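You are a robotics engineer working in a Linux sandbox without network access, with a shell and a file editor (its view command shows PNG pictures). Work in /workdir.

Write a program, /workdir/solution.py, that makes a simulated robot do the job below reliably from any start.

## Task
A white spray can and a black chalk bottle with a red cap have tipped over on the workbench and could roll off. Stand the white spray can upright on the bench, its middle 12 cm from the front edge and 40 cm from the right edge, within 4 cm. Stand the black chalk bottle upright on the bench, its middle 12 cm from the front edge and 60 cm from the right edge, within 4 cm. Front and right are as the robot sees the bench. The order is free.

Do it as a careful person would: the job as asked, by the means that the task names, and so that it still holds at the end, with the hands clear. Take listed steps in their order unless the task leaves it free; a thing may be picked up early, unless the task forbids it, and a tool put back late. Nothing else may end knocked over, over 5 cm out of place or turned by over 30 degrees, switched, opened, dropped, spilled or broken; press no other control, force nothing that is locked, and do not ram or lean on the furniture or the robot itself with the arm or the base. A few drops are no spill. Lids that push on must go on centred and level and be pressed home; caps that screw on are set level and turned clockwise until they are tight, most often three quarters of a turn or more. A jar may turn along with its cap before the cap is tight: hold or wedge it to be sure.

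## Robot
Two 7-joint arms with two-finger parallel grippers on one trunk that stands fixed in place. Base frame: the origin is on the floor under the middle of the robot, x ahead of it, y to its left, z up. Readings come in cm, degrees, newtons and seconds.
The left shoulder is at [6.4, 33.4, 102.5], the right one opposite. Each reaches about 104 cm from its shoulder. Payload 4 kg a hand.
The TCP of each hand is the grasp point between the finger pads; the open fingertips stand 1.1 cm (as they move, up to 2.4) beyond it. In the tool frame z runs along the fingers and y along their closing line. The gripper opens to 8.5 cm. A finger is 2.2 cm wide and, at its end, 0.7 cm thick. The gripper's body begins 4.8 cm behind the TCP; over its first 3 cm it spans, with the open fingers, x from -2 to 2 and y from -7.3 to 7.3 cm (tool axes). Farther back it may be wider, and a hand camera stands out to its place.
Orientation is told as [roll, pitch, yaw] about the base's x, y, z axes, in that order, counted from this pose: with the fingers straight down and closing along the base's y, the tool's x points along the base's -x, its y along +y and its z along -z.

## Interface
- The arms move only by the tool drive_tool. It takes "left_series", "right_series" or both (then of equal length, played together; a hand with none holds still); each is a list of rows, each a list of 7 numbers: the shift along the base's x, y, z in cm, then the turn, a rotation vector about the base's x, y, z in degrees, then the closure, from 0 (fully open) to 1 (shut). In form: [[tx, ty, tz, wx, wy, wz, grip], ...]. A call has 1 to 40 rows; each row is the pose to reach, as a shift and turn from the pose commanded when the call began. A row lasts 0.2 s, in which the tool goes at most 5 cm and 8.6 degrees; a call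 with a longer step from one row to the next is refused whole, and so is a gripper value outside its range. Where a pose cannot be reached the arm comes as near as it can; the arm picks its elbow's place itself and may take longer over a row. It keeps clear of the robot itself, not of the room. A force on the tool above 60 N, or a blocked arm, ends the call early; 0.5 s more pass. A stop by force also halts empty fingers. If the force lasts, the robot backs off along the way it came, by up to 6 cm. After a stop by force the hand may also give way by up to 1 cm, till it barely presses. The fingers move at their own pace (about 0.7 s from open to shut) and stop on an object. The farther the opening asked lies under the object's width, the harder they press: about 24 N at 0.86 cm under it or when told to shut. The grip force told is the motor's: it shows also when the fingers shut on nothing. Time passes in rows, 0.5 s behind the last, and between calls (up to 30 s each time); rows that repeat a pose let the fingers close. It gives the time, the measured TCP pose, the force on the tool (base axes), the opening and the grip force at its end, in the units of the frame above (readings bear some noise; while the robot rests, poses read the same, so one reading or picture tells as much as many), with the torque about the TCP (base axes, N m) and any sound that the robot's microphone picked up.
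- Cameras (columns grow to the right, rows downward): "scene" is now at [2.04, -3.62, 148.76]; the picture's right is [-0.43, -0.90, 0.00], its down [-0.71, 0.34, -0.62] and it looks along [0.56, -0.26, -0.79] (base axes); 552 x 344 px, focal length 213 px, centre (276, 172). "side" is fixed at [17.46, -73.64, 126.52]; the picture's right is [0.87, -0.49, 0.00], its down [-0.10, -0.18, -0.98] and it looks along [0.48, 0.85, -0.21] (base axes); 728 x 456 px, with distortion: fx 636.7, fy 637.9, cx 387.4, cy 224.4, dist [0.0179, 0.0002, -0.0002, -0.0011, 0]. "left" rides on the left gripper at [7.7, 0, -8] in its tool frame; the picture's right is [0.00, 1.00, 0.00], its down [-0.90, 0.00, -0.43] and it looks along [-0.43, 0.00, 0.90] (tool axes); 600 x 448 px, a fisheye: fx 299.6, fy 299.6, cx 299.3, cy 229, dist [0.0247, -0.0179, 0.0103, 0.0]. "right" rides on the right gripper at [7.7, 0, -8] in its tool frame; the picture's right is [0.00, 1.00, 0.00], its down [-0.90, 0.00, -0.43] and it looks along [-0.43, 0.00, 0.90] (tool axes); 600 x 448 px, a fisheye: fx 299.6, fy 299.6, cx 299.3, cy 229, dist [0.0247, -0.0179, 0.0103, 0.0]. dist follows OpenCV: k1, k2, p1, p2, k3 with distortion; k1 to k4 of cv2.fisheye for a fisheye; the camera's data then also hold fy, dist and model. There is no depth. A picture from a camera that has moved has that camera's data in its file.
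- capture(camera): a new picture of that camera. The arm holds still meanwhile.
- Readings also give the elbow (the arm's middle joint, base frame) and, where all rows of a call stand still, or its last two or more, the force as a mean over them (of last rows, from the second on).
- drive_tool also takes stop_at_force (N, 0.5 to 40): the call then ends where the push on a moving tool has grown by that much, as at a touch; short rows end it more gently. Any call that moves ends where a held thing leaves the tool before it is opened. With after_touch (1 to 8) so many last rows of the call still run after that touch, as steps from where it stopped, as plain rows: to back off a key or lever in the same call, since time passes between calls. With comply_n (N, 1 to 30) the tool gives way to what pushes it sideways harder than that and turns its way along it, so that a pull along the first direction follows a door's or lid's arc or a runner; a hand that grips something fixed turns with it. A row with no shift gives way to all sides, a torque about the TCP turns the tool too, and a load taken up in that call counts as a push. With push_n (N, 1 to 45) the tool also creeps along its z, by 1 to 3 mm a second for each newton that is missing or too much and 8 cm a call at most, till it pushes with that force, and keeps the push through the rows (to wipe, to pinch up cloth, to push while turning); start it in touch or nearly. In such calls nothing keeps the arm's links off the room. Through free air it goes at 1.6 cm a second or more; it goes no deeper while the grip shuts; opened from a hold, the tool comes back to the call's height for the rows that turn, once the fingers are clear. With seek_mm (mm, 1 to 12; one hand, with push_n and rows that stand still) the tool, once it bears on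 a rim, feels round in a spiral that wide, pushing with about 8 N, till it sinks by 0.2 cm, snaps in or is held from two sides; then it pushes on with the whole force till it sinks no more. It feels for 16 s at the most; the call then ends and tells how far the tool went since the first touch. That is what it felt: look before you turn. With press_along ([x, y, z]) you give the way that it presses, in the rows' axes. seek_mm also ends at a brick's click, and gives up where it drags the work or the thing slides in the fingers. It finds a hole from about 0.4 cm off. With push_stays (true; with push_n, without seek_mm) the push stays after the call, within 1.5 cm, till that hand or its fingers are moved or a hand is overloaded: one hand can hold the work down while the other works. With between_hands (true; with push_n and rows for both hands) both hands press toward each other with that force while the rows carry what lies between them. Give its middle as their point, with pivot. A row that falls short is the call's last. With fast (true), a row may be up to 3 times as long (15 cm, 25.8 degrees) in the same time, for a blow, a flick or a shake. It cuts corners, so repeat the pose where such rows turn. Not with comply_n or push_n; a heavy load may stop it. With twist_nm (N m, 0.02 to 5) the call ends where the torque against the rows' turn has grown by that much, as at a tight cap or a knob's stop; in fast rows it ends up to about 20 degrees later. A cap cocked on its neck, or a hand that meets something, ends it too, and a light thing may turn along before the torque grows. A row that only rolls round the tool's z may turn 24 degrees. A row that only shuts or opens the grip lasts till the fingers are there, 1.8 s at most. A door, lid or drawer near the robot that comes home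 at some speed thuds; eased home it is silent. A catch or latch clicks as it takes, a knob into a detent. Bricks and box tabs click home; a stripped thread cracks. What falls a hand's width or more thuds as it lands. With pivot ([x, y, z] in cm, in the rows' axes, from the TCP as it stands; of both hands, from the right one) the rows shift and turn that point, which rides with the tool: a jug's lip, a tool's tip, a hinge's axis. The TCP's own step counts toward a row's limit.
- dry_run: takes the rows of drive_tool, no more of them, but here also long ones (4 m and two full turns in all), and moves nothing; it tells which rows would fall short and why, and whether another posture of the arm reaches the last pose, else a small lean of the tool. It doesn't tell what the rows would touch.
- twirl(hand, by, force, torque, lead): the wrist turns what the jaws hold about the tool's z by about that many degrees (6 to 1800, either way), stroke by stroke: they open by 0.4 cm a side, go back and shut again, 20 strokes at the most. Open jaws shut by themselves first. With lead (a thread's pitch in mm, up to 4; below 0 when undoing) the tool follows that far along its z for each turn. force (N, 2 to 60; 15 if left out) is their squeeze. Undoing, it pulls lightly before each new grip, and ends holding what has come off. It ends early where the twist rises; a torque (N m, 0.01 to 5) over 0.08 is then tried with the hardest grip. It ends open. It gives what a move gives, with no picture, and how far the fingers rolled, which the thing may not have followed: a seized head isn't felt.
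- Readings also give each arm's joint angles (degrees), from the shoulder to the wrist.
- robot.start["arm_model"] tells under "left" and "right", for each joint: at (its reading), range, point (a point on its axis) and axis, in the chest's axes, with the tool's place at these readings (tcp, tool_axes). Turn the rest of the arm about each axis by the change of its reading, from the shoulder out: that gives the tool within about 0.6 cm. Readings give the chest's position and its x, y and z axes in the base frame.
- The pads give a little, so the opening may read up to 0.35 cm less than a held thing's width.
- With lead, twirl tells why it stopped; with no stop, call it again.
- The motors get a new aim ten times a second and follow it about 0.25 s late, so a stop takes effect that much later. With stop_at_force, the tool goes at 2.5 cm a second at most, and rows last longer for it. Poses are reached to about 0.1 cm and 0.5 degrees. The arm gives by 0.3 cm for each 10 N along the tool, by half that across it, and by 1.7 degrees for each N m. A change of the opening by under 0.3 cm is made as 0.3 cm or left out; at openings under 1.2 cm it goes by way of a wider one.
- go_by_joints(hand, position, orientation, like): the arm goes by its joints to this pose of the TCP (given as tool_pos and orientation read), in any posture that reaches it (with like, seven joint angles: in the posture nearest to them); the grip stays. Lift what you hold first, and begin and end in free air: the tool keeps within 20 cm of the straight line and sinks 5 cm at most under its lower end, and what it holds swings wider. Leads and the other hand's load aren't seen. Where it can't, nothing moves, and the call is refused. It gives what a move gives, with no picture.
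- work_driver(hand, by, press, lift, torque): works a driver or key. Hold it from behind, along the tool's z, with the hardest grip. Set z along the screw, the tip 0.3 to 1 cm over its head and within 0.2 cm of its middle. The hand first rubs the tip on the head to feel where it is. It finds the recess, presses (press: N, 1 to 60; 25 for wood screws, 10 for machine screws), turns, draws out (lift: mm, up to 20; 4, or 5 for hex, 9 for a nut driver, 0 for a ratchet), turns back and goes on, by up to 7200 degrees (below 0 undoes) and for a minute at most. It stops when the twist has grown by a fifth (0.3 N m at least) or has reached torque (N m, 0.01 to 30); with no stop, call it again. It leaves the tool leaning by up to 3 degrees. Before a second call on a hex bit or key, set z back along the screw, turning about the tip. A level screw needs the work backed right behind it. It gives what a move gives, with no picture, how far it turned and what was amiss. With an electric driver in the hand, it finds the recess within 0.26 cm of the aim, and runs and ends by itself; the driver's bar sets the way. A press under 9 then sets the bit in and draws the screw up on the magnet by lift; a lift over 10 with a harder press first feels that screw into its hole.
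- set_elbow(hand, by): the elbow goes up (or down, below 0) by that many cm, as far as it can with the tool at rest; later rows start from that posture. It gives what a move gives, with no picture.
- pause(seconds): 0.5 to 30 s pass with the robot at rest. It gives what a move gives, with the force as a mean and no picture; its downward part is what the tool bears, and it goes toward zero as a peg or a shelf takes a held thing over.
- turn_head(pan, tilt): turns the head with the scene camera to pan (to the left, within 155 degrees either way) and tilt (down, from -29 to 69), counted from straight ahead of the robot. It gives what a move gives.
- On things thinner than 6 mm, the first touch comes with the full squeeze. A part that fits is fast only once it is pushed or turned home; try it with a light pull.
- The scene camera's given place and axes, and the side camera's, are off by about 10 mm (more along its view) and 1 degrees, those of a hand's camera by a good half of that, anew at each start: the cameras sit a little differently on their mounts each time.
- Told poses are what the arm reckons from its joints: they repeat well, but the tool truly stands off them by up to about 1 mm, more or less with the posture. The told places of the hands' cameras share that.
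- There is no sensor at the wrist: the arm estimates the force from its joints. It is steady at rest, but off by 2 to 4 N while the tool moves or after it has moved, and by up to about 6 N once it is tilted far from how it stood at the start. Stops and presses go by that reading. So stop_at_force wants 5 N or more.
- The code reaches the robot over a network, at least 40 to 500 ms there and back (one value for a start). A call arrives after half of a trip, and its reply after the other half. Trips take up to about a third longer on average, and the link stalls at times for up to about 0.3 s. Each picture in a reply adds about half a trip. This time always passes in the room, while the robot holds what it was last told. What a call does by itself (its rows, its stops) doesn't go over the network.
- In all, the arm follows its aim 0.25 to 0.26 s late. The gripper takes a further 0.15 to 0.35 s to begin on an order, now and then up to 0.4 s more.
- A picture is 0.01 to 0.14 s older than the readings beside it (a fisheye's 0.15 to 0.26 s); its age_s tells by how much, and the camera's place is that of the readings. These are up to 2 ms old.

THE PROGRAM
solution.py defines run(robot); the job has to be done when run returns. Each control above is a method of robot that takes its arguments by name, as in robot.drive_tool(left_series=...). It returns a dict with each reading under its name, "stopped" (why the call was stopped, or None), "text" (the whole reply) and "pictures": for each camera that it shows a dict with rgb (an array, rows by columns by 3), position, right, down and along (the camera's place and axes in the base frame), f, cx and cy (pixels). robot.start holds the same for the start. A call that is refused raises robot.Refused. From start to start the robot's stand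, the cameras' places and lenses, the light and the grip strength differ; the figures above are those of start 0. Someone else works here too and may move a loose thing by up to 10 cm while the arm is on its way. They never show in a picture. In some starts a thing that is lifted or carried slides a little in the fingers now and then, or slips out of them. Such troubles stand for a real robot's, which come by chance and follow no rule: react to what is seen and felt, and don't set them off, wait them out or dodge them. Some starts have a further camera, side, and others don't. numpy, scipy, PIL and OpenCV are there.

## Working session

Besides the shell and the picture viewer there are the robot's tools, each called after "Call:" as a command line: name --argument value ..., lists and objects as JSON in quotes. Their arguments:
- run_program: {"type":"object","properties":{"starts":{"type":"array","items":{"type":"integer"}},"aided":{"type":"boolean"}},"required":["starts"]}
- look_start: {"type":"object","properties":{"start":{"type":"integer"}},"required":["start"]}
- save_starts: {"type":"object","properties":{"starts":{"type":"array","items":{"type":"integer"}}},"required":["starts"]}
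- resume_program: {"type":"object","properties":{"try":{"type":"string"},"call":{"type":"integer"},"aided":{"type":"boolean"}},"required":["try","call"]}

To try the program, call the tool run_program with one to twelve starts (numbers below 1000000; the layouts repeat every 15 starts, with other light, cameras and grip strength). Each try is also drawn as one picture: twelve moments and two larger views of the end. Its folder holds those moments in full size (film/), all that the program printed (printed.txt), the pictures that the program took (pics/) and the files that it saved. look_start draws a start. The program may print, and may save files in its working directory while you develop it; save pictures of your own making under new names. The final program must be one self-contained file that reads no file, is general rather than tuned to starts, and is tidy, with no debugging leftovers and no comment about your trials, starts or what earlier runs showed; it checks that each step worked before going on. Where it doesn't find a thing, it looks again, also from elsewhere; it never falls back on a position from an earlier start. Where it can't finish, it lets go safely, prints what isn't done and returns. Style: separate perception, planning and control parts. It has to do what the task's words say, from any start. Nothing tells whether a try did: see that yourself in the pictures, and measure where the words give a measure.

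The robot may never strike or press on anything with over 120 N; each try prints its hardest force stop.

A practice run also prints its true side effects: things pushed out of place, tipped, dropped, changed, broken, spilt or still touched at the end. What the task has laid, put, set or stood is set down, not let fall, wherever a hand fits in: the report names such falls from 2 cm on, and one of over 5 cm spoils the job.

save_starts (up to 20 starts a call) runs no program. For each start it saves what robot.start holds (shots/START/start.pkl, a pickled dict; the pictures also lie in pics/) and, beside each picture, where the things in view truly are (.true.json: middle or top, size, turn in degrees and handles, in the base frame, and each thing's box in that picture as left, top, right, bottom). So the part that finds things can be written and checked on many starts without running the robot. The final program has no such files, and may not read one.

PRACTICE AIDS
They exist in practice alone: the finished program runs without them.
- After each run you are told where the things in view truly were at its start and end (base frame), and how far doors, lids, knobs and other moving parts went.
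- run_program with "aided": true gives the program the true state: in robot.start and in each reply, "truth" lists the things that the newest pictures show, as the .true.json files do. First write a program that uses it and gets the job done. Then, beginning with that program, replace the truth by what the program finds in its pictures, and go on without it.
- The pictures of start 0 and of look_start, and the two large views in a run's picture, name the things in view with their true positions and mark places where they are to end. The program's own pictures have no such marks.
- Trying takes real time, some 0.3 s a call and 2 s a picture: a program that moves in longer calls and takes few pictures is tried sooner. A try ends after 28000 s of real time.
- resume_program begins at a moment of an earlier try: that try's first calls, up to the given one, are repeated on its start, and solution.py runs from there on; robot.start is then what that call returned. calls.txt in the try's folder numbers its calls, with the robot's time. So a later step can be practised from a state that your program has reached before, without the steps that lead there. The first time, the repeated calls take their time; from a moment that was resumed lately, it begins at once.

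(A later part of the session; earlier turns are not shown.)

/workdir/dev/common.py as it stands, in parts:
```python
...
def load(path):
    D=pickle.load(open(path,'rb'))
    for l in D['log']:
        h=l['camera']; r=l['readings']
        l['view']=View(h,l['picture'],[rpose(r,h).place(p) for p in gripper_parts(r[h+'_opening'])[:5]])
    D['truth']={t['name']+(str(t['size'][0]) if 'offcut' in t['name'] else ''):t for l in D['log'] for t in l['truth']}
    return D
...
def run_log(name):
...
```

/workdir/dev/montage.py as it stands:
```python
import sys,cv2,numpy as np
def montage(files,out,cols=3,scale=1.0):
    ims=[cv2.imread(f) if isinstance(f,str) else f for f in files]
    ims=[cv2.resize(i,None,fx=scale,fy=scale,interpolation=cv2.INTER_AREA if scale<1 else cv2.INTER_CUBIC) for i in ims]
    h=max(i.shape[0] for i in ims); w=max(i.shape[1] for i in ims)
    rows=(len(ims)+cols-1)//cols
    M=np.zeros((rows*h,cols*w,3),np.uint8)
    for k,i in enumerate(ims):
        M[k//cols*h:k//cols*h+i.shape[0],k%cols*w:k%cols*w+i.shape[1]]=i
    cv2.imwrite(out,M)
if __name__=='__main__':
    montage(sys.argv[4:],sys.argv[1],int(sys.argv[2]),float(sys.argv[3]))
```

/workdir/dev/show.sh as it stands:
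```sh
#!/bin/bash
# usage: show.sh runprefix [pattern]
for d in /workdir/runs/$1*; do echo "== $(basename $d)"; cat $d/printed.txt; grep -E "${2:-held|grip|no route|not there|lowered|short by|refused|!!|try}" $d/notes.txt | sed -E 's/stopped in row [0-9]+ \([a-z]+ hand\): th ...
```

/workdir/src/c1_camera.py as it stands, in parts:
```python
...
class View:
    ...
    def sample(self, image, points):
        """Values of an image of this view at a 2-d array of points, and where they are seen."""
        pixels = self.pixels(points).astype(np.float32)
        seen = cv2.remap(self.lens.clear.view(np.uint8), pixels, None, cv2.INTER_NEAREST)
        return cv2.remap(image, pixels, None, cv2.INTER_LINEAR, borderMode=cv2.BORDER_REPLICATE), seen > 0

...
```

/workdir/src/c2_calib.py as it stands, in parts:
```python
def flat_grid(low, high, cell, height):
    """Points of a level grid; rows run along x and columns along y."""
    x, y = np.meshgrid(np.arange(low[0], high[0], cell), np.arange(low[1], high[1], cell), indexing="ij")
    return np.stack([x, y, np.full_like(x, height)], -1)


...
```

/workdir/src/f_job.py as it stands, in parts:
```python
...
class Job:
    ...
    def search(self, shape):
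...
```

```bash
cd /workdir; cut -c1-210 runs/009_start10/notes.txt | sed -E 's/ +/ /g; s/\[ /[/g; s/ \]/]/g' | grep -v -E "dry|park|fits| cap " | head -70
```

```text
48s v9 cal 7296 4241 0.102
48s v9 scene [47.14 -64.87 88.01] can [76.8 -0. 91.1] [-0.63 0.78 -0.] err [0.1 -0.04 0.01] 0.1deg bottle [85.3 13.2 90.6] [0.33 -0.94 -0.] err [0.01 0.01 0.06] 1.8deg
91s v14 inspected can [76.8 -0.1 91.1] [-0.63 0.78 -0.] err [0.08 -0.12 0.01] 0.3deg
101s v14 try left c2.1 t30 phi0 cam-1 s11.5 b0.3 o8.4 endz[0.86 0.13 -0.5] tgt[59. -25. 101.][0. 0. 1.] True
109s v15 confirm 0.93 0.35 can [76.6 0.1 91.1] [-0.63 0.78 -0.] err [-0.14 0.15 0.01] 0.1deg
116s v16 confirm 0.63 0.37 can [76.5 0.1 91.1] [-0.63 0.78 -0.] err [-0.22 0.05 0.01] 0.0deg inhand [0.4 -0. 0.5] [0.5 -29.9]
118s v16 gripped 6.08
121s v16 !! stopped in row 5 (left hand): the held thing left the tool; the commanded pose is now the measured one []
121s v16 carried stopped in row 5 (left hand): the held thing left the tool; the commanded pose is now the measured one False [15. 54. -19. 44. 3. 55. 32.]
140s v21 inspected can [77.1 0.2 91.1] [-0.62 0.78 -0.] err [0.07 -0.12 0.01] 0.6deg
151s v21 try left c2.1 t30 phi0 cam-1 s11.5 b0.3 o8.4 endz[0.86 0.13 -0.5] tgt[59. -25. 101.][0. 0. 1.] True
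159s v22 confirm 0.92 0.25 can [76.9 0.3 91.1] [-0.62 0.78 -0.] err [-0.12 0.03 0.01] 0.6deg
166s v23 confirm 0.64 0.42 can [76.8 0.4 91.1] [-0.62 0.78 -0.] err [-0.27 0.13 0.01] 0.6deg inhand [0.3 -0.1 0.5] [-0.7 -29.8]
169s v23 gripped 6.05
173s v23 !! stopped in row 16 (left hand): the held thing left the tool; the commanded pose is now the measured one []
173s v23 carried stopped in row 16 (left hand): the held thing left the tool; the commanded pose is now the measured one False [31. 45. -17. 62. 37. 43. 40.]
200s v28 not there 5 can [79.9 -6.5 91.1] [0.17 0.99 0.] err [0.12 -0.05 0.11] 0.1deg
219s v33 inspected can [79.8 -6.5 91.1] [0.17 0.99 -0.] err [0.09 -0.04 0.11] 0.2deg
232s v33 try right c5.6 t0 phi21 cam1 s7.0 b0.7 o8.4 endz[0.03 1. 0.] tgt[59. -25. 101.][0. 0. 1.] True
232s v33 try right c5.6 t0 phi21 cam1 s7.0 b0.7 o8.4 endz[0.29 0.96 0.] tgt[59. -25. 101.][0. 0. 1.] True
232s v33 try right c5.7 t0 phi21 cam1 s7.0 b0.7 o8.4 endz[0.52 0.85 0.] tgt[59. -25. 101.][0. 0. 1.] True
232s v33 try right c5.8 t0 phi21 cam1 s7.0 b0.7 o8.4 endz[0.73 0.69 0.] tgt[59. -25. 101.][0. 0. 1.] True
232s v33 try right c5.9 t0 phi21 cam1 s7.0 b1.1 o8.4 endz[0.03 1. 0.] tgt[59. -25. 101.][0. 0. 1.] True
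232s v33 try right c6.0 t0 phi21 cam1 s7.0 b1.1 o8.4 endz[0.29 0.96 0.] tgt[59. -25. 101.][0. 0. 1.] True
232s v33 try right c6.0 t0 phi21 cam1 s7.0 b1.1 o8.4 endz[0.52 0.85 0.] tgt[59. -25. 101.][0. 0. 1.] True
232s v33 try right c6.1 t0 phi21 cam1 s7.0 b1.1 o8.4 endz[0.73 0.69 0.] tgt[59. -25. 101.][0. 0. 1.] True
232s v33 try right c6.1 t0 phi21 cam1 s7.0 b0.3 o8.4 endz[0.03 1. 0.] tgt[59. -25. 101.][0. 0. 1.] True
232s v33 try right c6.2 t0 phi21 cam1 s7.0 b0.3 o8.4 endz[0.29 0.96 0.] tgt[59. -25. 101.][0. 0. 1.] True
232s v33 try right c6.2 t0 phi21 cam1 s7.0 b0.3 o8.4 endz[0.52 0.85 0.] tgt[59. -25. 101.][0. 0. 1.] True
232s v33 try right c6.3 t7 phi21 cam1 s7.0 b0.7 o8.4 endz[0.03 0.99 -0.13] tgt[59. -25. 101.][0. 0. 1.] True
242s v34 confirm 0.65 0.21 can [80. -6.5 91.1] [0.16 0.99 -0.] err [0.26 -0.11 0.11] 0.4deg
249s v35 confirm 0.64 0.22 can [80. -6.5 91.1] [0.16 0.99 -0.] err [0.28 -0.07 0.11] 0.4deg inhand [3.8 -0.2 0.2] [0.3 -7.5]
251s v35 gripped 6.14
254s v35 !! stopped in row 8 (right hand): the held thing left the tool; the commanded pose is now the measured one []
254s v35 carried stopped in row 8 (right hand): the held thing left the tool; the commanded pose is now the measured one False [5. 50. -35. 49. 34. 70. 48.]
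284s v40 not there 5 can [83.5 -7.3 91.1] [0.14 0.99 -0.] err [0.06 -0.1 0.11] 0.7deg
301s v45 inspected can [83.5 -7.2 91.1] [0.15 0.99 -0.] err [0.08 -0.04 0.11] 0.6deg
311s v45 try right c3.9 t-15 phi21 cam1 s13.7 b0.7 o8.4 endz[0.12 0.96 0.26] tgt[59. -25. 101.][0. 0. 1.] True
311s v45 try right c3.9 t-15 phi21 cam1 s13.7 b0.7 o8.4 endz[-0.13 0.96 0.26] tgt[59. -25. 101.][0. 0. 1.] True
311s v45 try right c4.0 t-15 phi21 cam1 s13.7 b1.1 o8.4 endz[0.12 0.96 0.26] tgt[59. -25. 101.][0. 0. 1.] True
311s v45 try right c4.0 t-15 phi21 cam1 s13.7 b0.7 o8.4 endz[0.37 0.89 0.26] tgt[59. -25. 101.][0. 0. 1.] True
311s v45 try right c4.0 t-15 phi21 cam1 s13.7 b1.1 o8.4 endz[-0.13 0.96 0.26] tgt[59. -25. 101.][0. 0. 1.] True
311s v45 try right c4.1 t-15 phi21 cam1 s13.7 b1.1 o8.4 endz[0.37 0.89 0.26] tgt[59. -25. 101.][0. 0. 1.] True
311s v45 try right c4.4 t-7 phi21 cam1 s11.5 b0.7 o8.4 endz[-0.13 0.98 0.13] tgt[59. -25. 101.][0. 0. 1.] True
311s v45 try right c4.5 t-7 phi21 cam1 s11.5 b0.7 o8.4 endz[0.13 0.98 0.13] tgt[59. -25. 101.][0. 0. 1.] True
311s v45 try right c4.5 t-7 phi21 cam1 s11.5 b0.7 o8.4 endz[0.38 0.92 0.13] tgt[59. -25. 101.][0. 0. 1.] True
311s v45 try right c4.8 t-7 phi21 cam1 s11.5 b1.1 o8.4 endz[-0.13 0.98 0.13] tgt[59. -25. 101.][0. 0. 1.] True
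311s v45 try right c4.8 t-7 phi21 cam1 s11.5 b1.1 o8.4 endz[0.13 0.98 0.13] tgt[59. -25. 101.][0. 0. 1.] True
311s v45 try right c4.8 t-7 phi21 cam1 s11.5 b1.1 o8.4 endz[0.38 0.92 0.13] tgt[59. -25. 101.][0. 0. 1.] True
331s v50 inspected can [83.5 -7.3 91.1] [0.15 0.99 -0.] err [0.04 -0.07 0.11] 0.6deg
340s v50 try right c3.8 t-15 phi21 cam1 s13.7 b0.7 o8.4 endz[-0.01 0.97 0.26] tgt[59. -25. 101.][0. 0. 1.] True
340s v50 try right c3.8 t-15 phi21 cam1 s13.7 b0.7 o8.4 endz[0.24 0.94 0.26] tgt[59. -25. 101.][0. 0. 1.] True
340s v50 try right c3.9 t-15 phi21 cam1 s13.7 b1.1 o8.4 endz[-0.01 0.97 0.26] tgt[59. -25. 101.][0. 0. 1.] True
340s v50 try right c4.0 t-15 phi21 cam1 s13.7 b1.1 o8.4 endz[0.24 0.94 0.26] tgt[59. -25. 101.][0. 0. 1.] True
340s v50 try right c4.3 t-7 phi21 cam1 s11.5 b0.7 o8.4 endz[-0.01 0.99 0.13] tgt[59. -25. 101.][0. 0. 1.] True
340s v50 try right c4.3 t-7 phi21 cam1 s11.5 b0.7 o8.4 endz[0.25 0.96 0.13] tgt[59. -25. 101.][0. 0. 1.] True
340s v50 try right c4.4 t-15 phi21 cam1 s13.7 b0.7 o8.4 endz[0.49 -0.83 0.26] tgt[59. -25. 101.][0. 0. 1.] True
340s v50 try right c4.4 t-7 phi21 cam1 s11.5 b0.7 o8.4 endz[0.49 0.86 0.13] tgt[59. -25. 101.][0. 0. 1.] True
340s v50 try right c4.5 t-15 phi21 cam1 s13.7 b1.1 o8.4 endz[0.49 -0.83 0.26] tgt[59. -25. 101.][0. 0. 1.] True
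340s v50 try right c4.6 t-15 phi21 cam1 s13.7 b1.1 o8.4 endz[0.26 -0.93 0.26] tgt[59. -25. 101.][0. 0. 1.] True
340s v50 try right c4.7 t-7 phi21 cam1 s11.5 b1.1 o8.4 endz[-0.01 0.99 0.13] tgt[59. -25. 101.][0. 0. 1.] True
340s v50 try right c4.7 t-7 phi21 cam1 s11.5 b1.1 o8.4 endz[0.25 0.96 0.13] tgt[59. -25. 101.][0. 0. 1.] True
357s v55 inspected can [83.5 -7.3 91.1] [0.15 0.99 -0.] err [0.04 -0.04 0.11] 0.7deg
366s v55 try right c3.8 t-15 phi21 cam1 s13.8 b0.7 o8.4 endz[-0.01 0.97 0.26] tgt[59. -25. 101.][0. 0. 1.] True
366s v55 try right c3.9 t-15 phi21 cam1 s13.8 b0.7 o8.4 endz[0.24 0.94 0.26] tgt[59. -25. 101.][0. 0. 1.] True
366s v55 try right c3.9 t-15 phi21 cam1 s13.8 b1.1 o8.4 endz[-0.01 0.97 0.26] tgt[59. -25. 101.][0. 0. 1.] True
366s v55 try right c3.9 t-15 phi21 cam1 s13.8 b1.1 o8.4 endz[0.24 0.94 0.26] tgt[59. -25. 101.][0. 0. 1.] True
366s v55 try right c4.3 t-8 phi21 cam1 s11.5 b0.7 o8.4 endz[-0.01 0.99 0.13] tgt[59. -25. 101.][0. 0. 1.] True
366s v55 try right c4.4 t-8 phi21 cam1 s11.5 b0.7 o8.4 endz[0.25 0.96 0.13] tgt[59. -25. 101.][0. 0. 1.] True
366s v55 try right c4.4 t-15 phi21 cam1 s13.8 b0.7 o8.4 endz[0.49 -0.83 0.26] tgt[59. -25. 101.][0. 0. 1.] True
```

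View /workdir/runs/009_start10/film.png

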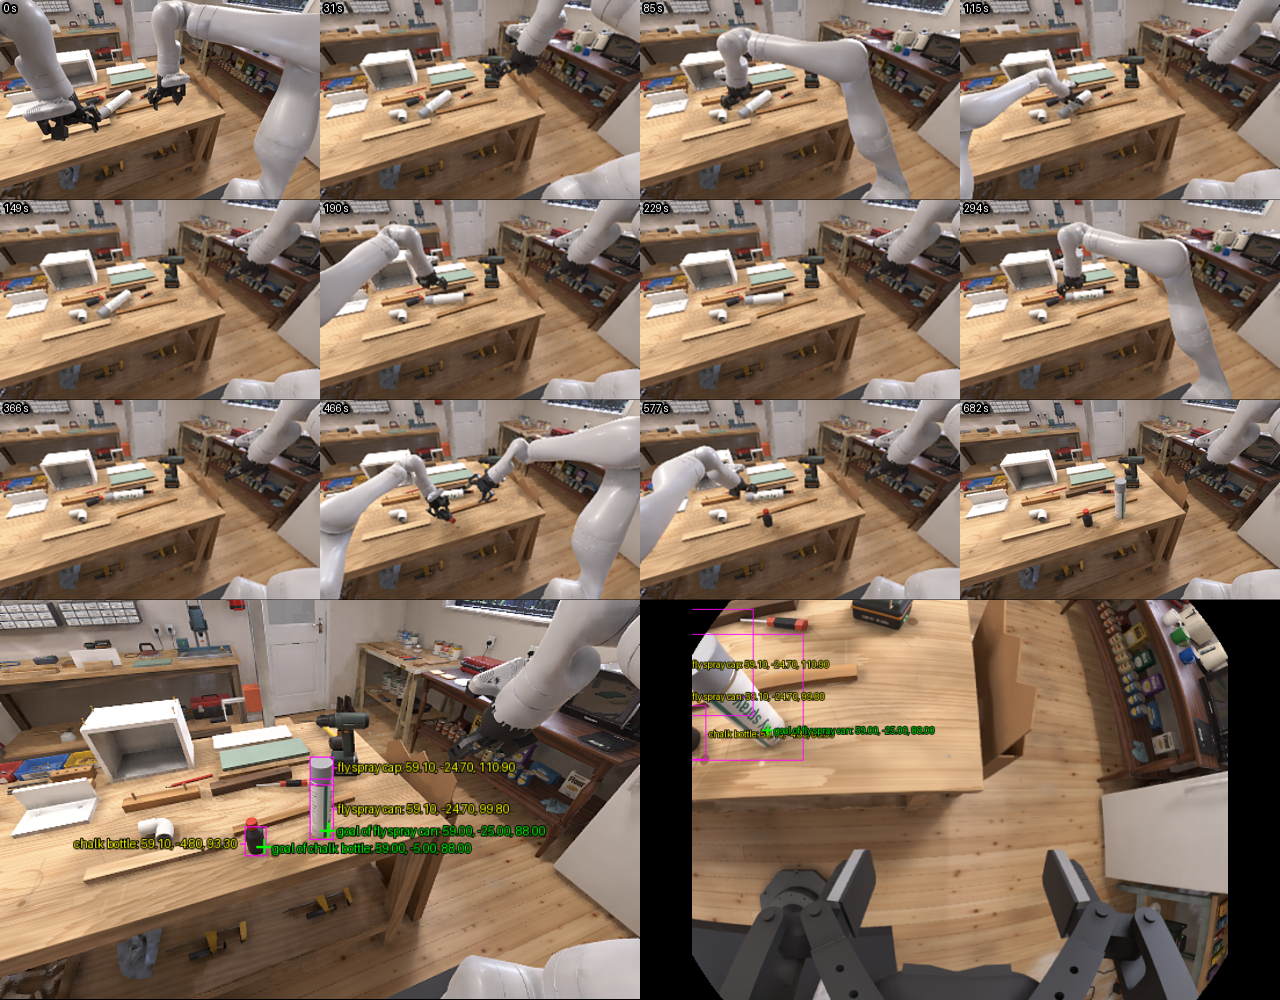

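```bash
cd /workdir; python - <<'E'
import pickle,numpy as np,re
np.set_printoptions(precision=2,suppress=True,linewidth=170)
D=pickle.load(open('runs/009_start10/log.pkl','rb'))
dr=D['drives']
for i,d in enumerate(dr):
    if d['rows'][0,6]==1.0:
        h=d['hand']; t=d['text']
        g=lambda k: re.search(k+r': (.*)',t).group(1)
        print(i,h,len(d['rows']),g('time_s'),'from',d['p'],'to',g(h+'_tool_pos'),'open',g(h+'_opening'),'F',g(h+'_gripper_force'),g(h+'_ft_force'),(d['stopped'] or '')[:40],[l for l in t.splitlines() if 'sound' in l or 'heard' in l])
d=[d for d in dr if d['stopped'] and 'left the' in d['stopped']][1]
print(d['text'][:900]); print(d['rows'][:18,:6])
last=None
for i,l in enumerate(D['log']):
    for t in l['truth']:
        if 'hand driver' in t['name']:
            c=np.array(t['centre'])
            if last is None or np.abs(c-last).max()>0.3: print(i,t['name'],c,t['yaw'],t['size']); last=c
E
grep -E "dry" runs/009_start10/notes.txt | cut -c1-220 | awk '{k=$0; sub(/^[0-9]+s v[0-9]+ /,"",k); if(!s[k]++)print}' | head -12; echo; grep -E "dry|try" runs/009_start8/notes.txt | sed -n 5,14p | cut -c1-200
```

```text
20 left 3 118.3 from [77.58 -1.07 91.33] to [77.55, -1.07, 91.35] open 6.08 F 26.6 [-2.0, 0.9, -1.0]  []
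21 left 34 120.6 from [77.55 -1.07 91.35] to [76.86, -1.96, 96.89] open 0.0 F 20.6 [0.5, 1.4, -3.5] stopped in row 5 (left hand): the held t []
34 left 3 169.0 from [77.85 -0.83 91.4 ] to [77.82, -0.84, 91.43] open 6.05 F 26.6 [-1.4, 1.6, -2.6]  []
35 left 34 173.1 from [77.82 -0.84 91.43] to [70.11, -10.56, 100.15] open 1.31 F 2.2 [2.2, 1.9, -1.2] stopped in row 16 (left hand): the held  []
36 left 34 180.6 from [ 70.11 -10.56 100.15] to [70.14, -10.53, 93.81] open 0.0 F 17.4 [0.3, 1.7, 0.7]  []
54 right 3 251.1 from [ 78.69 -11.99  91.74] to [78.67, -11.98, 91.79] open 6.14 F 26.4 [-0.6, 1.1, 0.0]  []
55 right 26 254.1 from [ 78.67 -11.98  91.79] to [74.96, -13.41, 99.72] open 1.12 F 0.0 [-1.6, 1.7, 1.0] stopped in row 8 (right hand): the held  ['heard: thud']
56 right 40 262.9 from [ 74.96 -13.41  99.72] to [74.97, -13.37, 92.19] open 0.0 F 21.9 [-1.2, 0.2, 1.4]  []
98 left 3 455.5 from [84.03 15.64 91.57] to [84.0, 15.6, 91.59] open 4.96 F 25.9 [-1.8, 2.2, -0.2]  []
99 left 26 461.7 from [84.   15.6  91.59] to [62.33, -3.34, 94.62] open 4.96 F 26.5 [-2.2, 0.3, -4.2]  []
101 left 24 470.6 from [62.31 -3.33 94.62] to [62.33, -3.32, 91.7] open 4.96 F 26.1 [-3.8, 0.4, -1.3] stopped in row 19 (left hand): the force []
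115 left 3 526.7 from [60.91 -4.49 90.84] to [60.9, -4.52, 90.92] open 4.99 F 25.9 [-0.7, 2.2, 0.3]  []
116 left 29 533.6 from [60.9  -4.52 90.92] to [59.02, -4.47, 95.56] open 4.99 F 26.5 [-2.0, 0.7, -3.8]  []
118 left 22 542.9 from [59.03 -4.45 95.57] to [59.0, -4.49, 92.67] open 4.99 F 25.9 [-2.3, 0.1, -0.8] stopped in row 19 (left hand): the force []
136 right 3 614.0 from [ 82.73 -10.59  91.8 ] to [82.71, -10.59, 91.79] open 6.14 F 26.8 [-1.6, 0.6, 0.6]  []
137 right 24 619.9 from [ 82.71 -10.59  91.79] to [59.09, -25.61, 100.31] open 6.02 F 23.3 [-2.8, -1.8, -1.9]  []
139 right 22 630.1 from [ 59.1  -25.61 100.3 ] to [59.13, -25.68, 97.31] open 6.02 F 23.0 [-3.2, -1.6, -1.5] stopped in row 20 (right hand): the forc []
time_s: 173.1
left_tool_pos: [70.11, -10.56, 100.15]
left_orientation: [-38.0, 5.1, 77.9]
left_ft_force: [2.2, 1.9, -1.2]
left_moment: [-0.18, 0.36, -0.17]
left_opening: 1.31
left_gripper_force: 2.2
left_joint angles: [31.3, 44.9, -16.9, 61.6, 37.4, 43.1, 40.1]
left_elbow: [31.6, 18.09, 132.39]
right_tool_pos: [38.01, -50.06, 122.89]
right_orientation: [18.1, 29.4, -173.2]
right_ft_force: [-1.2, 0.2, -0.9]
right_moment: [-0.04, -0.2, -0.1]
right_opening: 8.51
right_gripper_force: 0.1
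right_joint angles: [-24.9, -16.6, 2.8, 96.2, 0.3, 66.4, 29.8]
right_elbow: [-5.1, -28.39, 142.79]
left joints allow a turn about the tool's z of: [150.0, -270.0]
chest position: [-0.0, 0.0, 102.48]
chest axes: [[1.0, 0.0, 0.0], [0.0, 1.0, 0.0001], [0.0, -0.0001, 1.0]]
head pan, tilt: [-19.1, 40.2]
stopped in row 16 (left hand): the held thing left the tool; the commanded pose is now the measured one
[[  0.     0.     0.73  -0.    -0.    -0.  ]
 [  0.     0.     2.2   -0.    -0.    -0.  ]
 [  0.     0.     4.39  -0.    -0.    -0.  ]
 [ -0.36  -0.45   5.45   1.18  -1.68  -1.71]
 [ -1.    -1.26   5.6    3.41  -4.67  -4.82]
 [ -1.65  -2.08   5.77   5.76  -7.59  -7.91]
 [ -2.3   -2.89   6.     8.2  -10.44 -11.  ]
 [ -2.95  -3.71   6.3   10.74 -13.21 -14.08]
 [ -3.6   -4.52   6.61  13.42 -15.86 -17.15]
 [ -4.25  -5.34   6.93  16.17 -18.43 -20.22]
 [ -4.9   -6.15   7.26  19.   -20.93 -23.29]
 [ -5.54  -6.96   7.59  21.96 -23.27 -26.35]
 [ -6.19  -7.78   7.91  24.98 -25.54 -29.4 ]
 [ -6.84  -8.59   8.23  28.11 -27.67 -32.46]
 [ -7.49  -9.41   8.54  31.31 -29.69 -35.51]
 [ -8.14 -10.22   8.84  34.58 -31.6  -38.56]
 [ -8.79 -11.04   9.11  37.95 -33.34 -41.62]
 [ -9.44 -11.85   9.38  41.36 -35.   -44.67]]
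101s v14 dry every row is in reach

200s v27 dry every row is in reach
233s v29 dry every row is in reach
241s v30 dry every row is in reach
282s v37 try right c2.0 t30 phi-7 cam1 s4.6 b0.7 o7.3 endz[ 0.75 -0.43 -0.5 ] tgt[59. -5. 94.][0. 0. 1.] False
282s v37 try right c2.1 t30 phi-7 cam1 s4.6 b0.7 o7.3 endz[ 0.61 -0.61 -0.5 ] tgt[59. -5. 94.][0. 0. 1.] False
282s v37 try right c2.1 t30 phi-7 cam1 s4.6 b0.7 o7.3 endz[ 0.84 -0.22 -0.5 ] tgt[59. -5. 94.][0. 0. 1.] False
282s v37 try right c2.2 t30 phi-7 cam1 s4.6 b1.1 o7.3 endz[ 0.75 -0.43 -0.5 ] tgt[59. -5. 94.][0. 0. 1.] False
282s v37 try right c2.2 t30 phi-7 cam1 s4.6 b0.7 o7.3 endz[ 0.87  0.   -0.5 ] tgt[59. -5. 94.][0. 0. 1.] False
282s v37 try right c2.3 t30 phi-7 cam1 s4.0 b0.7 o7.3 endz[ 0.75 -0.43 -0.5 ] tgt[59. -5. 94.][0. 0. 1.] False
282s v37 try right c2.3 t30 phi-7 cam1 s4.6 b1.1 o7.3 endz[ 0.61 -0.61 -0.5 ] tgt[59. -5. 94.][0. 0. 1.] False
```

```bash
cd /workdir; for s in 8 9 10 11; do python - <<E
import pickle,re
D=pickle.load(open('runs/009_start$s/log.pkl','rb'))
print($s,[re.search(d['hand']+r'_gripper_force: (.*)',d['text']).group(1) for d in D['drives'] if d['rows'][0,6]==1.0][:12])
E
done; grep -h park runs/009_start{9,11}/notes.txt | cut -c1-80 | head -24; grep -h confirm runs/009_start{8,9,11}/notes.txt | sed -E 's/ +/ /g' | cut -c1-130
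```

```text
8 ['35.1', '34.2', '33.9', '35.4', '35.3', '34.4', '34.5']
9 ['34.6', '35.4', '31.2', '30.5', '34.5', '34.8', '34.1', '34.1', '34.3', '34.1', '34.1', '34.1']
10 ['26.6', '20.6', '26.6', '2.2', '17.4', '26.4', '0.0', '21.9', '25.9', '26.5', '26.1', '25.9']
11 ['33.5', '33.4', '33.4', '33.4', '34.0', '33.2', '32.5', '32.9', '32.5', '32.4']
34s v4 park left [15. -0.  8. -0.  6.  0. -6.]
102s v14 park right [21. -1. 13.  0.  8.  0. -8.]
149s v19 park right [ 1. -0.  1.  0.  0. -0. -0.]
156s v19 park left [ 63.  -7.  33.   1.  30.   7. -30.]
179s v23 park right [ 0. -0.  0.  0. -0. -0.  0.]
206s v28 park left [-5.  0. -2. -0. -2.  0.  2.]
283s v34 park right [ 3.  0.  1.  0.  1.  0. -1.]
309s v39 park left [ 3.  0.  2. -0.  1.  0. -0.]
357s v44 park right [ 5. -0.  4.  0.  2. -0. -2.]
376s v48 park left [-32.  -1. -19.  -1. -14.   3.  14.]
398s v52 park right [-1.  0. -1.  0. -0. -0.  0.]
34s v4 park left [12. -0.  7.  0.  6.  0. -6.]
104s v14 park right [ 7. -0.  5.  0.  3. -0. -3.]
150s v18 park right [18. -1. 10.  0.  8.  0. -8.]
157s v18 park left [ 95. -18.  38.   1.  50.  22. -50.]
182s v22 park right [ 1.  0.  0. -0.  0.  0. -0.]
210s v27 park left [-5. -0. -3. -0. -2.  0.  2.]
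276s v31 park right [13. -0.  8.  0.  5.  0. -5.]
302s v36 park left [-8.  0. -4. -0. -4.  0.  4.]
352s v41 park right [14. -0.  8.  0.  6.  0. -6.]
374s v45 park left [-101.   43. -138.   -1.   38.    9.  -36.]
401s v49 park right [ 4.  0.  2. -0.  2.  0. -1.]
107s v15 confirm 0.63 0.5 can [76.4 0.4 91.1] [-0.63 0.78 -0. ] err [-0.29 0.42 0.03] 0.2deg
113s v16 confirm 0.65 0.47 can [76.5 0.4 91.1] [-0.63 0.78 -0. ] err [-0.27 0.4 0.03] 0.2deg inhand [0.5 0. 0.6] [ 0.4 -30.1]
223s v28 confirm 0.89 0.39 bottle [85.3 13.5 90.6] [ 0.33 -0.94 -0. ] err [-0.05 0.26 0.08] 1.8deg
230s v29 confirm 0.83 0.42 bottle [85.2 13.6 90.6] [ 0.34 -0.94 -0. ] err [-0.1 0.33 0.08] 1.4deg inhand [ 1.2 -0.2 1.3] [-1.2 8. 
112s v15 confirm 0.93 0.27 can [76.6 5.2 91. ] [-0.62 0.78 -0. ] err [-0.18 0.17 -0.08] 0.4deg
118s v16 confirm 0.65 0.3 can [76.5 5.2 91. ] [-0.63 0.78 -0. ] err [-0.23 0.21 -0.08] 0.1deg inhand [0.7 0.2 0.6] [ 0.4 -22.7]
240s v29 confirm 0.86 0.45 bottle [85.7 17.9 90.5] [ 0.33 -0.94 -0. ] err [ 0.36 -0.34 -0.03] 1.6deg
248s v30 confirm 0.63 0.5 bottle [85.7 18. 90.5] [ 0.36 -0.93 -0. ] err [ 0.35 -0.27 -0.03] 0.1deg inhand [-1.2 0. 1.2] [1.4 8. ]
318s v40 confirm 0.85 0.39 bottle [59.8 0.6 90.5] [-0.51 -0.86 -0. ] err [ 0.14 0.38 -0.13] 1.9deg
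325s v41 confirm 0.77 0.4 bottle [59.8 0.5 90.5] [-0.53 -0.84 -0. ] err [ 0.15 0.26 -0.13] 3.3deg inhand [ 0.6 -0.1 0.3] [ -1.3 -3
113s v15 confirm 0.92 0.75 can [77.4 4.5 90.9] [-0.63 0.78 -0. ] err [ 0.71 -0.53 -0.25] 0.3deg
120s v16 confirm 0.4 0.47 can [77. 5.3 90.9] [-0.64 0.77 0. ] err [ 0.24 0.31 -0.25] 0.9deg inhand [-0.5 -0.1 0.2] [ -0.1 -22.6]
120s v16 !! confirm at the grasp failed
240s v28 confirm 0.89 0.55 bottle [85.8 17.8 90.3] [ 0.33 -0.94 0. ] err [ 0.53 -0.36 -0.19] 1.5deg
247s v29 confirm 0.59 0.61 bottle [85.8 17.9 90.3] [ 0.38 -0.93 0. ] err [ 0.49 -0.26 -0.19] 1.1deg inhand [-0.5 -0.1 1. ] [ 1.5 1
312s v37 confirm 0.91 0.19 bottle [60.4 -0. 90.3] [-0.87 -0.5 -0. ] err [ 0.17 0.19 -0.29] 0.3deg
320s v38 confirm 0.66 0.14 bottle [60.4 -0.1 90.3] [-0.87 -0.5 -0. ] err [ 0.11 0.17 -0.29] 0.3deg inhand [ 0.2 -0. 0.2] [ 0.6 -44
```

```bash
cd /workdir/dev; cat > t_ortho.py <<'E'
from common import *
D=run_log(sys.argv[1]); ims=[]
for i in map(int,sys.argv[2:]):
    v=D['V'][i]; g=flat_grid((50,-48),(102,30),0.16,D['z']+1.2); rgb,seen=v.sample(v.rgb,g)
    im=(rgb[...,::-1]*(0.4+0.6*seen[...,None])).astype('uint8')[::-1,::-1].copy()
    cv2.putText(im,f"v{i} {D['log'][i]['readings']['time_s']:.0f}s",(4,16),0,0.5,(255,255,255),2); ims.append(im)
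while len(ims)%3: ims.append(ims[0]*0)
cv2.imwrite('m1.png',np.vstack([np.hstack(ims[k:k+3]) for k in range(0,len(ims),3)]))
print({t['name'] for l in D['log'] for t in l['truth']})
E
python t_ortho.py 009_start10 10 19 25 31 37 43; grep -vE "dry|park|fits| cap |try" ../runs/009_start10/notes.txt | sed -E 's/ +/ /g; s/\[ /[/g; s/ \]/]/g' | tail -24 | cut -c1-170
```

```text
{'carpenter pencil', 'cross-head screwdriver', 'bench impact driver direction switch', 'waste elbow', 'small wall unit', 'old batten', 'bench impact driver trigger', 'bench drill direction switch', 'dowel', 'cam lock', 'bench drill', 'bench drill chuck', 'battery', 'chalk bottle cap', 'fly spray cap', 'dowelled rail', 'assembly bench', 'drawer back', 'bench drill trigger', 'drawer front', 'bench impact driver chuck', 'chalk bottle', 'drawer side', 'first old screw head', 'second old screw head', 'floor offcut', 'backing board', 'fly spray can'}
456s v67 gripped 4.96
462s v67 carried None True [13. 64. -51. 33. 26. 90. 112.]
466s v68 held 0.91 slid 0.43 4.96 bottle [60.1 -4.8 93.6] [-0.86 -0.51 -0.06] err [0.08 0.1 0.11] 2.8deg inhand [1.1 0. 1.4] [-1.5 16.7]
471s v68 lowered stopped in row 19 (left hand): the force on the tool changed by as much as was asked; the commanded pose now lies on the row's line, as far along as the 
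471s v69 held 0.86 slid 0.23 4.96 bottle [60.1 -4.8 90.6] [-0.87 -0.5 -0.04] err [0.1 0.11 -0.04] 2.3deg inhand [1.1 -0. 1.5] [-0. 15.5]
496s v74 inspected bottle [60. -5. 90.6] [-0.87 -0.5 -0.] err [-0.03 0.02 -0.04] 0.4deg
517s v75 confirm 0.93 0.14 bottle [60.1 -5.1 90.6] [-0.86 -0.5 -0.] err [0.05 -0.07 -0.04] 0.2deg
524s v76 confirm 0.63 0.14 bottle [60.1 -5.1 90.6] [-0.86 -0.5 -0.] err [0.06 -0.03 -0.04] 0.1deg inhand [0.1 0. 0.5] [0.5 -45.1]
527s v76 gripped 4.99
534s v76 carried None True [-142. -41. -144. 90. -79. 62. -72.]
538s v77 held 0.64 slid 0.1 4.99 bottle [59.1 -4.8 96.6] [0.01 -0.01 1.] err [0.01 0.02 0.13] 0.8deg inhand [0.1 -0. 0.6] [-0.1 -45.]
543s v77 lowered stopped in row 19 (left hand): the force on the tool changed by as much as was asked; the commanded pose now lies on the row's line, as far along as the 
543s v78 held 0.72 slid 0.31 4.99 bottle [59.1 -4.8 93.5] [0.02 -0.04 1.] err [-0.01 -0.03 -0.14] 2.6deg inhand [0.1 0. 0.5] [0.1 -44.8]
566s v82 inspected bottle [59. -4.9 93.6] [-0. 0. 1.] err [-0.15 -0.07 0.05] 0.0deg
582s v87 inspected can [83.4 -7.3 91.1] [0.14 0.99 0.] err [0. -0.04 0.11] 0.8deg
604s v88 confirm 0.9 0.24 can [83.6 -7.2 91.1] [0.14 0.99 0.] err [0.2 0.04 0.11] 0.9deg
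611s v89 confirm 0.65 0.27 can [83.7 -7.2 91.1] [0.14 0.99 0.] err [0.23 0. 0.11] 1.0deg inhand [1.5 -0.1 0.8] [0.7 0.5]
614s v89 gripped 6.14
620s v89 carried None True [-54. 95. -92. 74. 6. 70. 89.]
625s v90 held 0.86 slid 0.93 6.02 can [59.1 -24.4 103.6] [-0. 0.03 1.] err [-0.05 -0.01 -0.15] 1.5deg inhand [1.6 -0. 1.2] [1.4 1.4]
630s v90 lowered stopped in row 20 (right hand): the force on the tool changed by as much as was asked; the commanded pose now lies on the row's line, as far along as the
630s v91 held 0.89 slid 0.1 6.02 can [59.1 -24.5 100.7] [-0. 0.03 1.] err [-0. -0.01 -0.06] 1.2deg inhand [1.6 -0. 1.2] [0.8 0.9]
655s v95 inspected can [59.2 -24.8 100.7] [-0. -0. 1.] err [0.08 -0.14 0.] 0.0deg
671s v99 inspected bottle [59.1 -4.9 93.6] [-0. -0. 1.] err [-0.01 -0.14 0.05] 0.0deg
```

View /workdir/dev/m1.png

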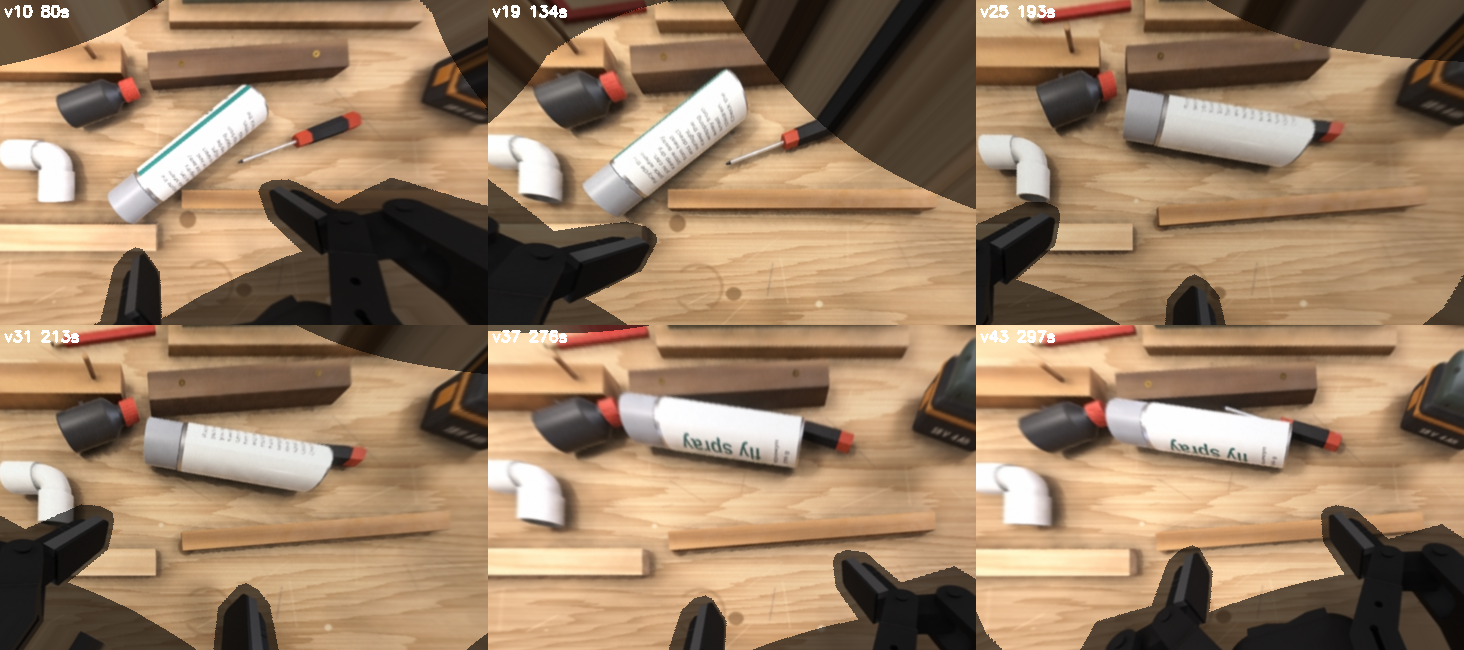

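```bash
cd /workdir; python - <<'E'
import pickle,numpy as np
np.set_printoptions(precision=1,suppress=True,linewidth=170)
D=pickle.load(open('runs/009_start10/log.pkl','rb'))
last={}
for i,l in enumerate(D['log']):
    for t in l['truth']:
        if 'centre' in t and t['name'] in('cross-head screwdriver','old batten','carpenter pencil','dowelled rail','waste elbow','battery'):
            c=np.array(t['centre']); n=t['name']
            if n not in last or np.abs(c-last[n]).max()>0.3: print(i,n,c,t['yaw'],t.get('size')); last[n]=c
E
```

```text
1 waste elbow [74.6 22.4 90.3] 89.0 [9.2, 9.2, 4.6]
7 cross-head screwdriver [ 79.3 -17.3  89.2] 110.0 [19.8, 2.8, 2.8]
10 old batten [91.  -9.  89.7] 94.0 [30.0, 4.2, 3.5]
10 dowelled rail [91.5 22.  89.6] 90.0 [24.0, 4.5, 3.2]
10 carpenter pencil [101.1  12.5  88.4] 98.0 [15.0, 1.4, 0.8]
13 battery [ 87.2 -44.5  90.9] 70.0 [11.4, 7.4, 5.8]
24 cross-head screwdriver [ 81.7 -17.3  89.2] 84.0 [19.8, 2.8, 2.8]
36 cross-head screwdriver [ 85.9 -18.5  89.2] 72.0 [19.8, 2.8, 2.8]
```

```bash
cd /workdir; for d in runs/00[789]*; do echo -n "$(basename $d): "; python - <<E
import re
L=open('$d/notes.txt').read().splitlines(); out=[]
for l in L:
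    m=re.search(r'(gripped|confirm|held).* (can|bottle) .*inhand \[([^\]]*)\]',l)
    if m: out.append((('|' if m[1]!='held' else '')+m[2][0]+' '+','.join(m[3].split()[::2])))
print(' '.join(out))
E
done; for s in 5 6 7; do python - <<E
import pickle,re
D=pickle.load(open('runs/008_start$s/log.pkl','rb'))
print($s,[re.search(d['hand']+r'_gripper_force: (.*)',d['text']).group(1) for d in D['drives'] if d['rows'][0,6]==1.0][:6])
E
done
```

```text
007_start1: |c -0.6,1.3 |b 1.3,1.5 |b 0.3,1.3
007_start2: |c -0.4,0.8 |b -1.1,1.5 |b 0.1,0.5
007_start3: |c 0.4,0.6 |b -1.1,1.3 |b 0.,0.5
007_start4: |c -0.3,1.3 |b 1.2,1.5 |b 0.,0.7
008_start5: |c 0.3,0.7 c 0.3,0.7 c 0.3,0.7 c 0.3,0.7 c 0.3,0.7 c 0.3,0.7 c 0.3,0.7 c 0.3,0.7 |b -1.2,1.3 b -1.3,1.2 b -1.2,1.2 |b -0.3,0.7 b -0.3,0.7 b -0.4,0.6
008_start6: |c -0.2,0.5 c -0.4,0.6 c -0.4,0.6 c -0.3,0.7 |b 0.5,1.3 b 0.5,1.2 b 0.6,1.2 |b -0.1,0.5 b -0.1,0.4 b -0.,0.5
008_start7: |c -0.3,0.5 c -0.4,0.5 c -0.4,0.5 c -0.4,0.6 |b -0.5,1.3 b -0.4,1.3 |b 1.7,0.1 b 1.7,0.1 b 1.7,-0.
008_start8: |c 0.5,0.5 c 0.8,0.6 c 0.8,0.6 c 0.8,0.6 c 0.9,0.6
009_start10: |c 0.4,0.5 |c 0.3,0.5 |c 3.8,0.2 |b 1.,1.4 b 1.1,1.4 b 1.1,1.5 |b 0.1,0.5 b 0.1,0.6 b 0.1,0.5 |c 1.5,0.8 c 1.6,1.2 c 1.6,1.2
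009_start11: |c -0.5,0.2 c -0.7,0.3 c -0.7,0.3 |b -0.5,1. b -0.5,1.1 b -0.6,1.1 |b 0.2,0.2 b -0.1,0.2 b -0.1,0.4 b -0.1,0.3
009_start8: |c 0.5,0.6 c 0.2,1.5 c 0.2,1.6 |b 1.2,1.3 b 0.8,1.3 b 0.9,1.3 b 0.9,1.3
009_start9: |c 0.7,0.6 c 2.6,2.9 c 5.5,4. c 5.5,4. |b -1.2,1.2 b -1.2,1.2 b -1.2,1.2 b -1.3,1.1 b -1.3,1.2 |b 0.6,0.3 b -2.4,1.4 b -2.4,1.4 b -2.5,1.4
5 ['30.9', '30.7', '30.9', '30.7', '30.2', '30.8']
6 ['39.4', '40.0', '39.3', '39.6', '39.9', '39.4']
7 ['34.8', '34.3', '34.5', '33.8', '34.2', '33.5']
```

```bash
cd /workdir; dev/show.sh 009_start9 "held|grip|not there|lowered|!!|carried|inspected" 150 | sed -E 's/; the commanded.*//'; python - <<'E'
import pickle,numpy as np,re
np.set_printoptions(precision=2,suppress=True,linewidth=170)
D=pickle.load(open('runs/009_start9/log.pkl','rb'))
for i,d in enumerate(D['drives']):
    if d['rows'][0,6]==1.0:
        h=d['hand']; t=d['text']
        g=lambda k: re.search(k+r': (.*)',t).group(1)
        print(i,len(d['rows']),g('time_s'),g(h+'_tool_pos'),g(h+'_opening'),g(h+'_gripper_force'),g(h+'_ft_force'),(d['stopped'] or '')[:18],[l for l in t.splitlines() if 'heard' in l])
E
```

```text
== 009_start9
92s v14 inspected can [76.8 5.2 91.] [-0.63 0.78 -0.] err [0.05 0.24 -0.08] 0.2deg
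121s v16 gripped 6.16
129s v16 carried None True [68. 59. 2. 49. 68. 77. 76.]
133s v17 held 0.89 slid 3.67 6.16 can [60.5 -19.3 100.6] [-0.04 0.01 1.] err [0.14 0.03 -0.18] 0.9deg inhand [2.6 -0.1 2.9] [1.1 -24.]
136s v17 carried None True [61. 38. -2. 86. 88. 44. 68.]
136s v18 held 0.87 slid 3.02 6.04 can [58.8 -19.5 100.7] [-0.03 0.01 1.] err [0.19 -0.04 -0.05] 2.1deg inhand [5.5 -0.1 4.] [1.7 -24.7]
139s v18 lowered touch [0.12 -0.05 1.01] [0.2, -0.1, 3.6]
139s v19 held 0.89 slid 0.27 6.04 can [58.9 -19.6 100.5] [-0.02 0.01 1.] err [0.22 -0.04 -0.17] 1.3deg inhand [5.5 -0.1 4.] [0.4 -24.5]
172s v23 inspected can [58.8 -19.5 100.6] [-0. -0. 1.] err [0.07 0.05 -0.08] 0.1deg
195s v28 inspected bottle [85.3 18.2 90.5] [0.33 -0.94 -0.] err [0.01 -0.05 -0.03] 1.5deg
251s v30 gripped 4.97
256s v30 carried None True [10. 52. -34. 52. 15. 76. -64.]
261s v31 held 0.88 slid 1.42 4.97 bottle [60.2 0.7 94.1] [-0.85 -0.52 -0.12] err [0.14 0.21 0.6] 6.8deg inhand [-1.2 -0. 1.2] [0.9 7.9]
265s v31 carried None True [12. 54. -29. 47. 9. 82. -90.]
265s v32 held 0.87 slid 0.69 4.97 bottle [60.2 0.2 93.1] [-0.5 -0.86 0.06] err [0.2 0.16 0.3] 3.5deg inhand [-1.2 -0. 1.2] [0.2 7.5]
267s v32 carried None True [14. 53. -28. 48. 11. 82. -92.]
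267s v33 held 0.85 slid 0.13 4.97 bottle [60.1 0.4 93.6] [-0.5 -0.87 -0.01] err [0.21 0.19 0.27] 3.7deg inhand [-1.3 0. 1.1] [0.1 8.2]
272s v33 lowered touch [0.06 -0.04 1.77] [0.2, -1.0, -0.2]
272s v34 held 0.83 slid 0.25 4.97 bottle [60.2 0.3 91.] [-0.5 -0.87 -0.01] err [0.3 0.13 0.16] 3.4deg inhand [-1.3 -0. 1.2] [0.1 7.9]
298s v39 inspected bottle [59.6 0.3 90.5] [-0.51 -0.86 -0.] err [-0.07 0.06 -0.13] 1.4deg
328s v41 gripped 5.01
335s v41 carried None True [-28. 73. -86. 90. 44. 40. 38.]
339s v42 held 0.74 slid 3.3 4.88 bottle [58.9 1.9 93.9] [-0. -0.04 1.] err [0.04 0.25 0.1] 5.2deg inhand [-2.4 0.1 1.4] [-0.5 -40.3]
341s v42 carried None True [-27. 73. -89. 88. 43. 41. 37.]
341s v43 held 0.81 slid 0.2 4.88 bottle [59.1 0.3 96.2] [-0. 0.02 1.] err [0.1 0.15 0.05] 5.0deg inhand [-2.4 0.1 1.4] [-0.2 -41.1]
346s v43 lowered touch [0.01 -0.11 1.31] [-0.7, 1.1, 3.7]
346s v44 held 0.8 slid 0.16 4.88 bottle [59.1 0.2 93.8] [-0. 0.03 1.] err [0.03 0.21 0.01] 4.3deg inhand [-2.5 -0. 1.4] [-0.2 -41.1]
368s v48 inspected bottle [59. -0.7 93.5] [-0. 0. 1.] err [-0.11 -0.06 -0.03] 0.0deg
391s v52 inspected can [58.8 -19.5 100.6] [-0. -0. 1.] err [0.1 0.04 -0.08] 0.1deg
20 3 121.1 [77.48, 4.24, 91.4] 6.16 34.6 [0.4, 0.4, 4.4]  []
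21 33 128.8 [58.76, -19.74, 102.47] 6.16 35.4 [0.4, -0.6, 0.9]  []
23 10 136.5 [57.31, -19.18, 105.53] 6.04 31.2 [0.3, -0.3, 3.9]  []
24 8 139.2 [57.43, -19.23, 105.5] 6.04 30.5 [0.2, -0.1, 3.6] stopped in row 7 ( []
45 3 250.8 [83.95, 20.71, 91.48] 4.97 34.5 [-0.7, 0.8, 1.4]  []
46 22 256.2 [62.38, 2.04, 94.48] 4.97 34.8 [1.3, 0.7, -0.2]  []
48 9 264.8 [61.43, 2.52, 93.54] 4.97 34.1 [0.7, -1.2, -0.2]  []
49 3 267.1 [61.29, 2.67, 94.11] 4.97 34.1 [0.5, -1.0, -0.8]  []
50 23 272.0 [61.35, 2.63, 91.7] 4.97 34.3 [0.2, -1.0, -0.2] stopped in row 17  []
64 3 328.1 [60.34, 1.77, 91.23] 5.01 34.1 [-0.8, -1.6, 3.2]  []
65 25 334.6 [59.0, 1.18, 95.13] 4.88 34.1 [-0.8, 2.1, 6.7]  []
67 4 341.3 [59.12, -0.26, 97.55] 4.88 34.1 [0.4, 0.7, 0.9]  []
68 21 345.9 [59.13, -0.37, 95.19] 4.88 34.3 [-0.7, 1.1, 3.7] stopped in row 16  []
```

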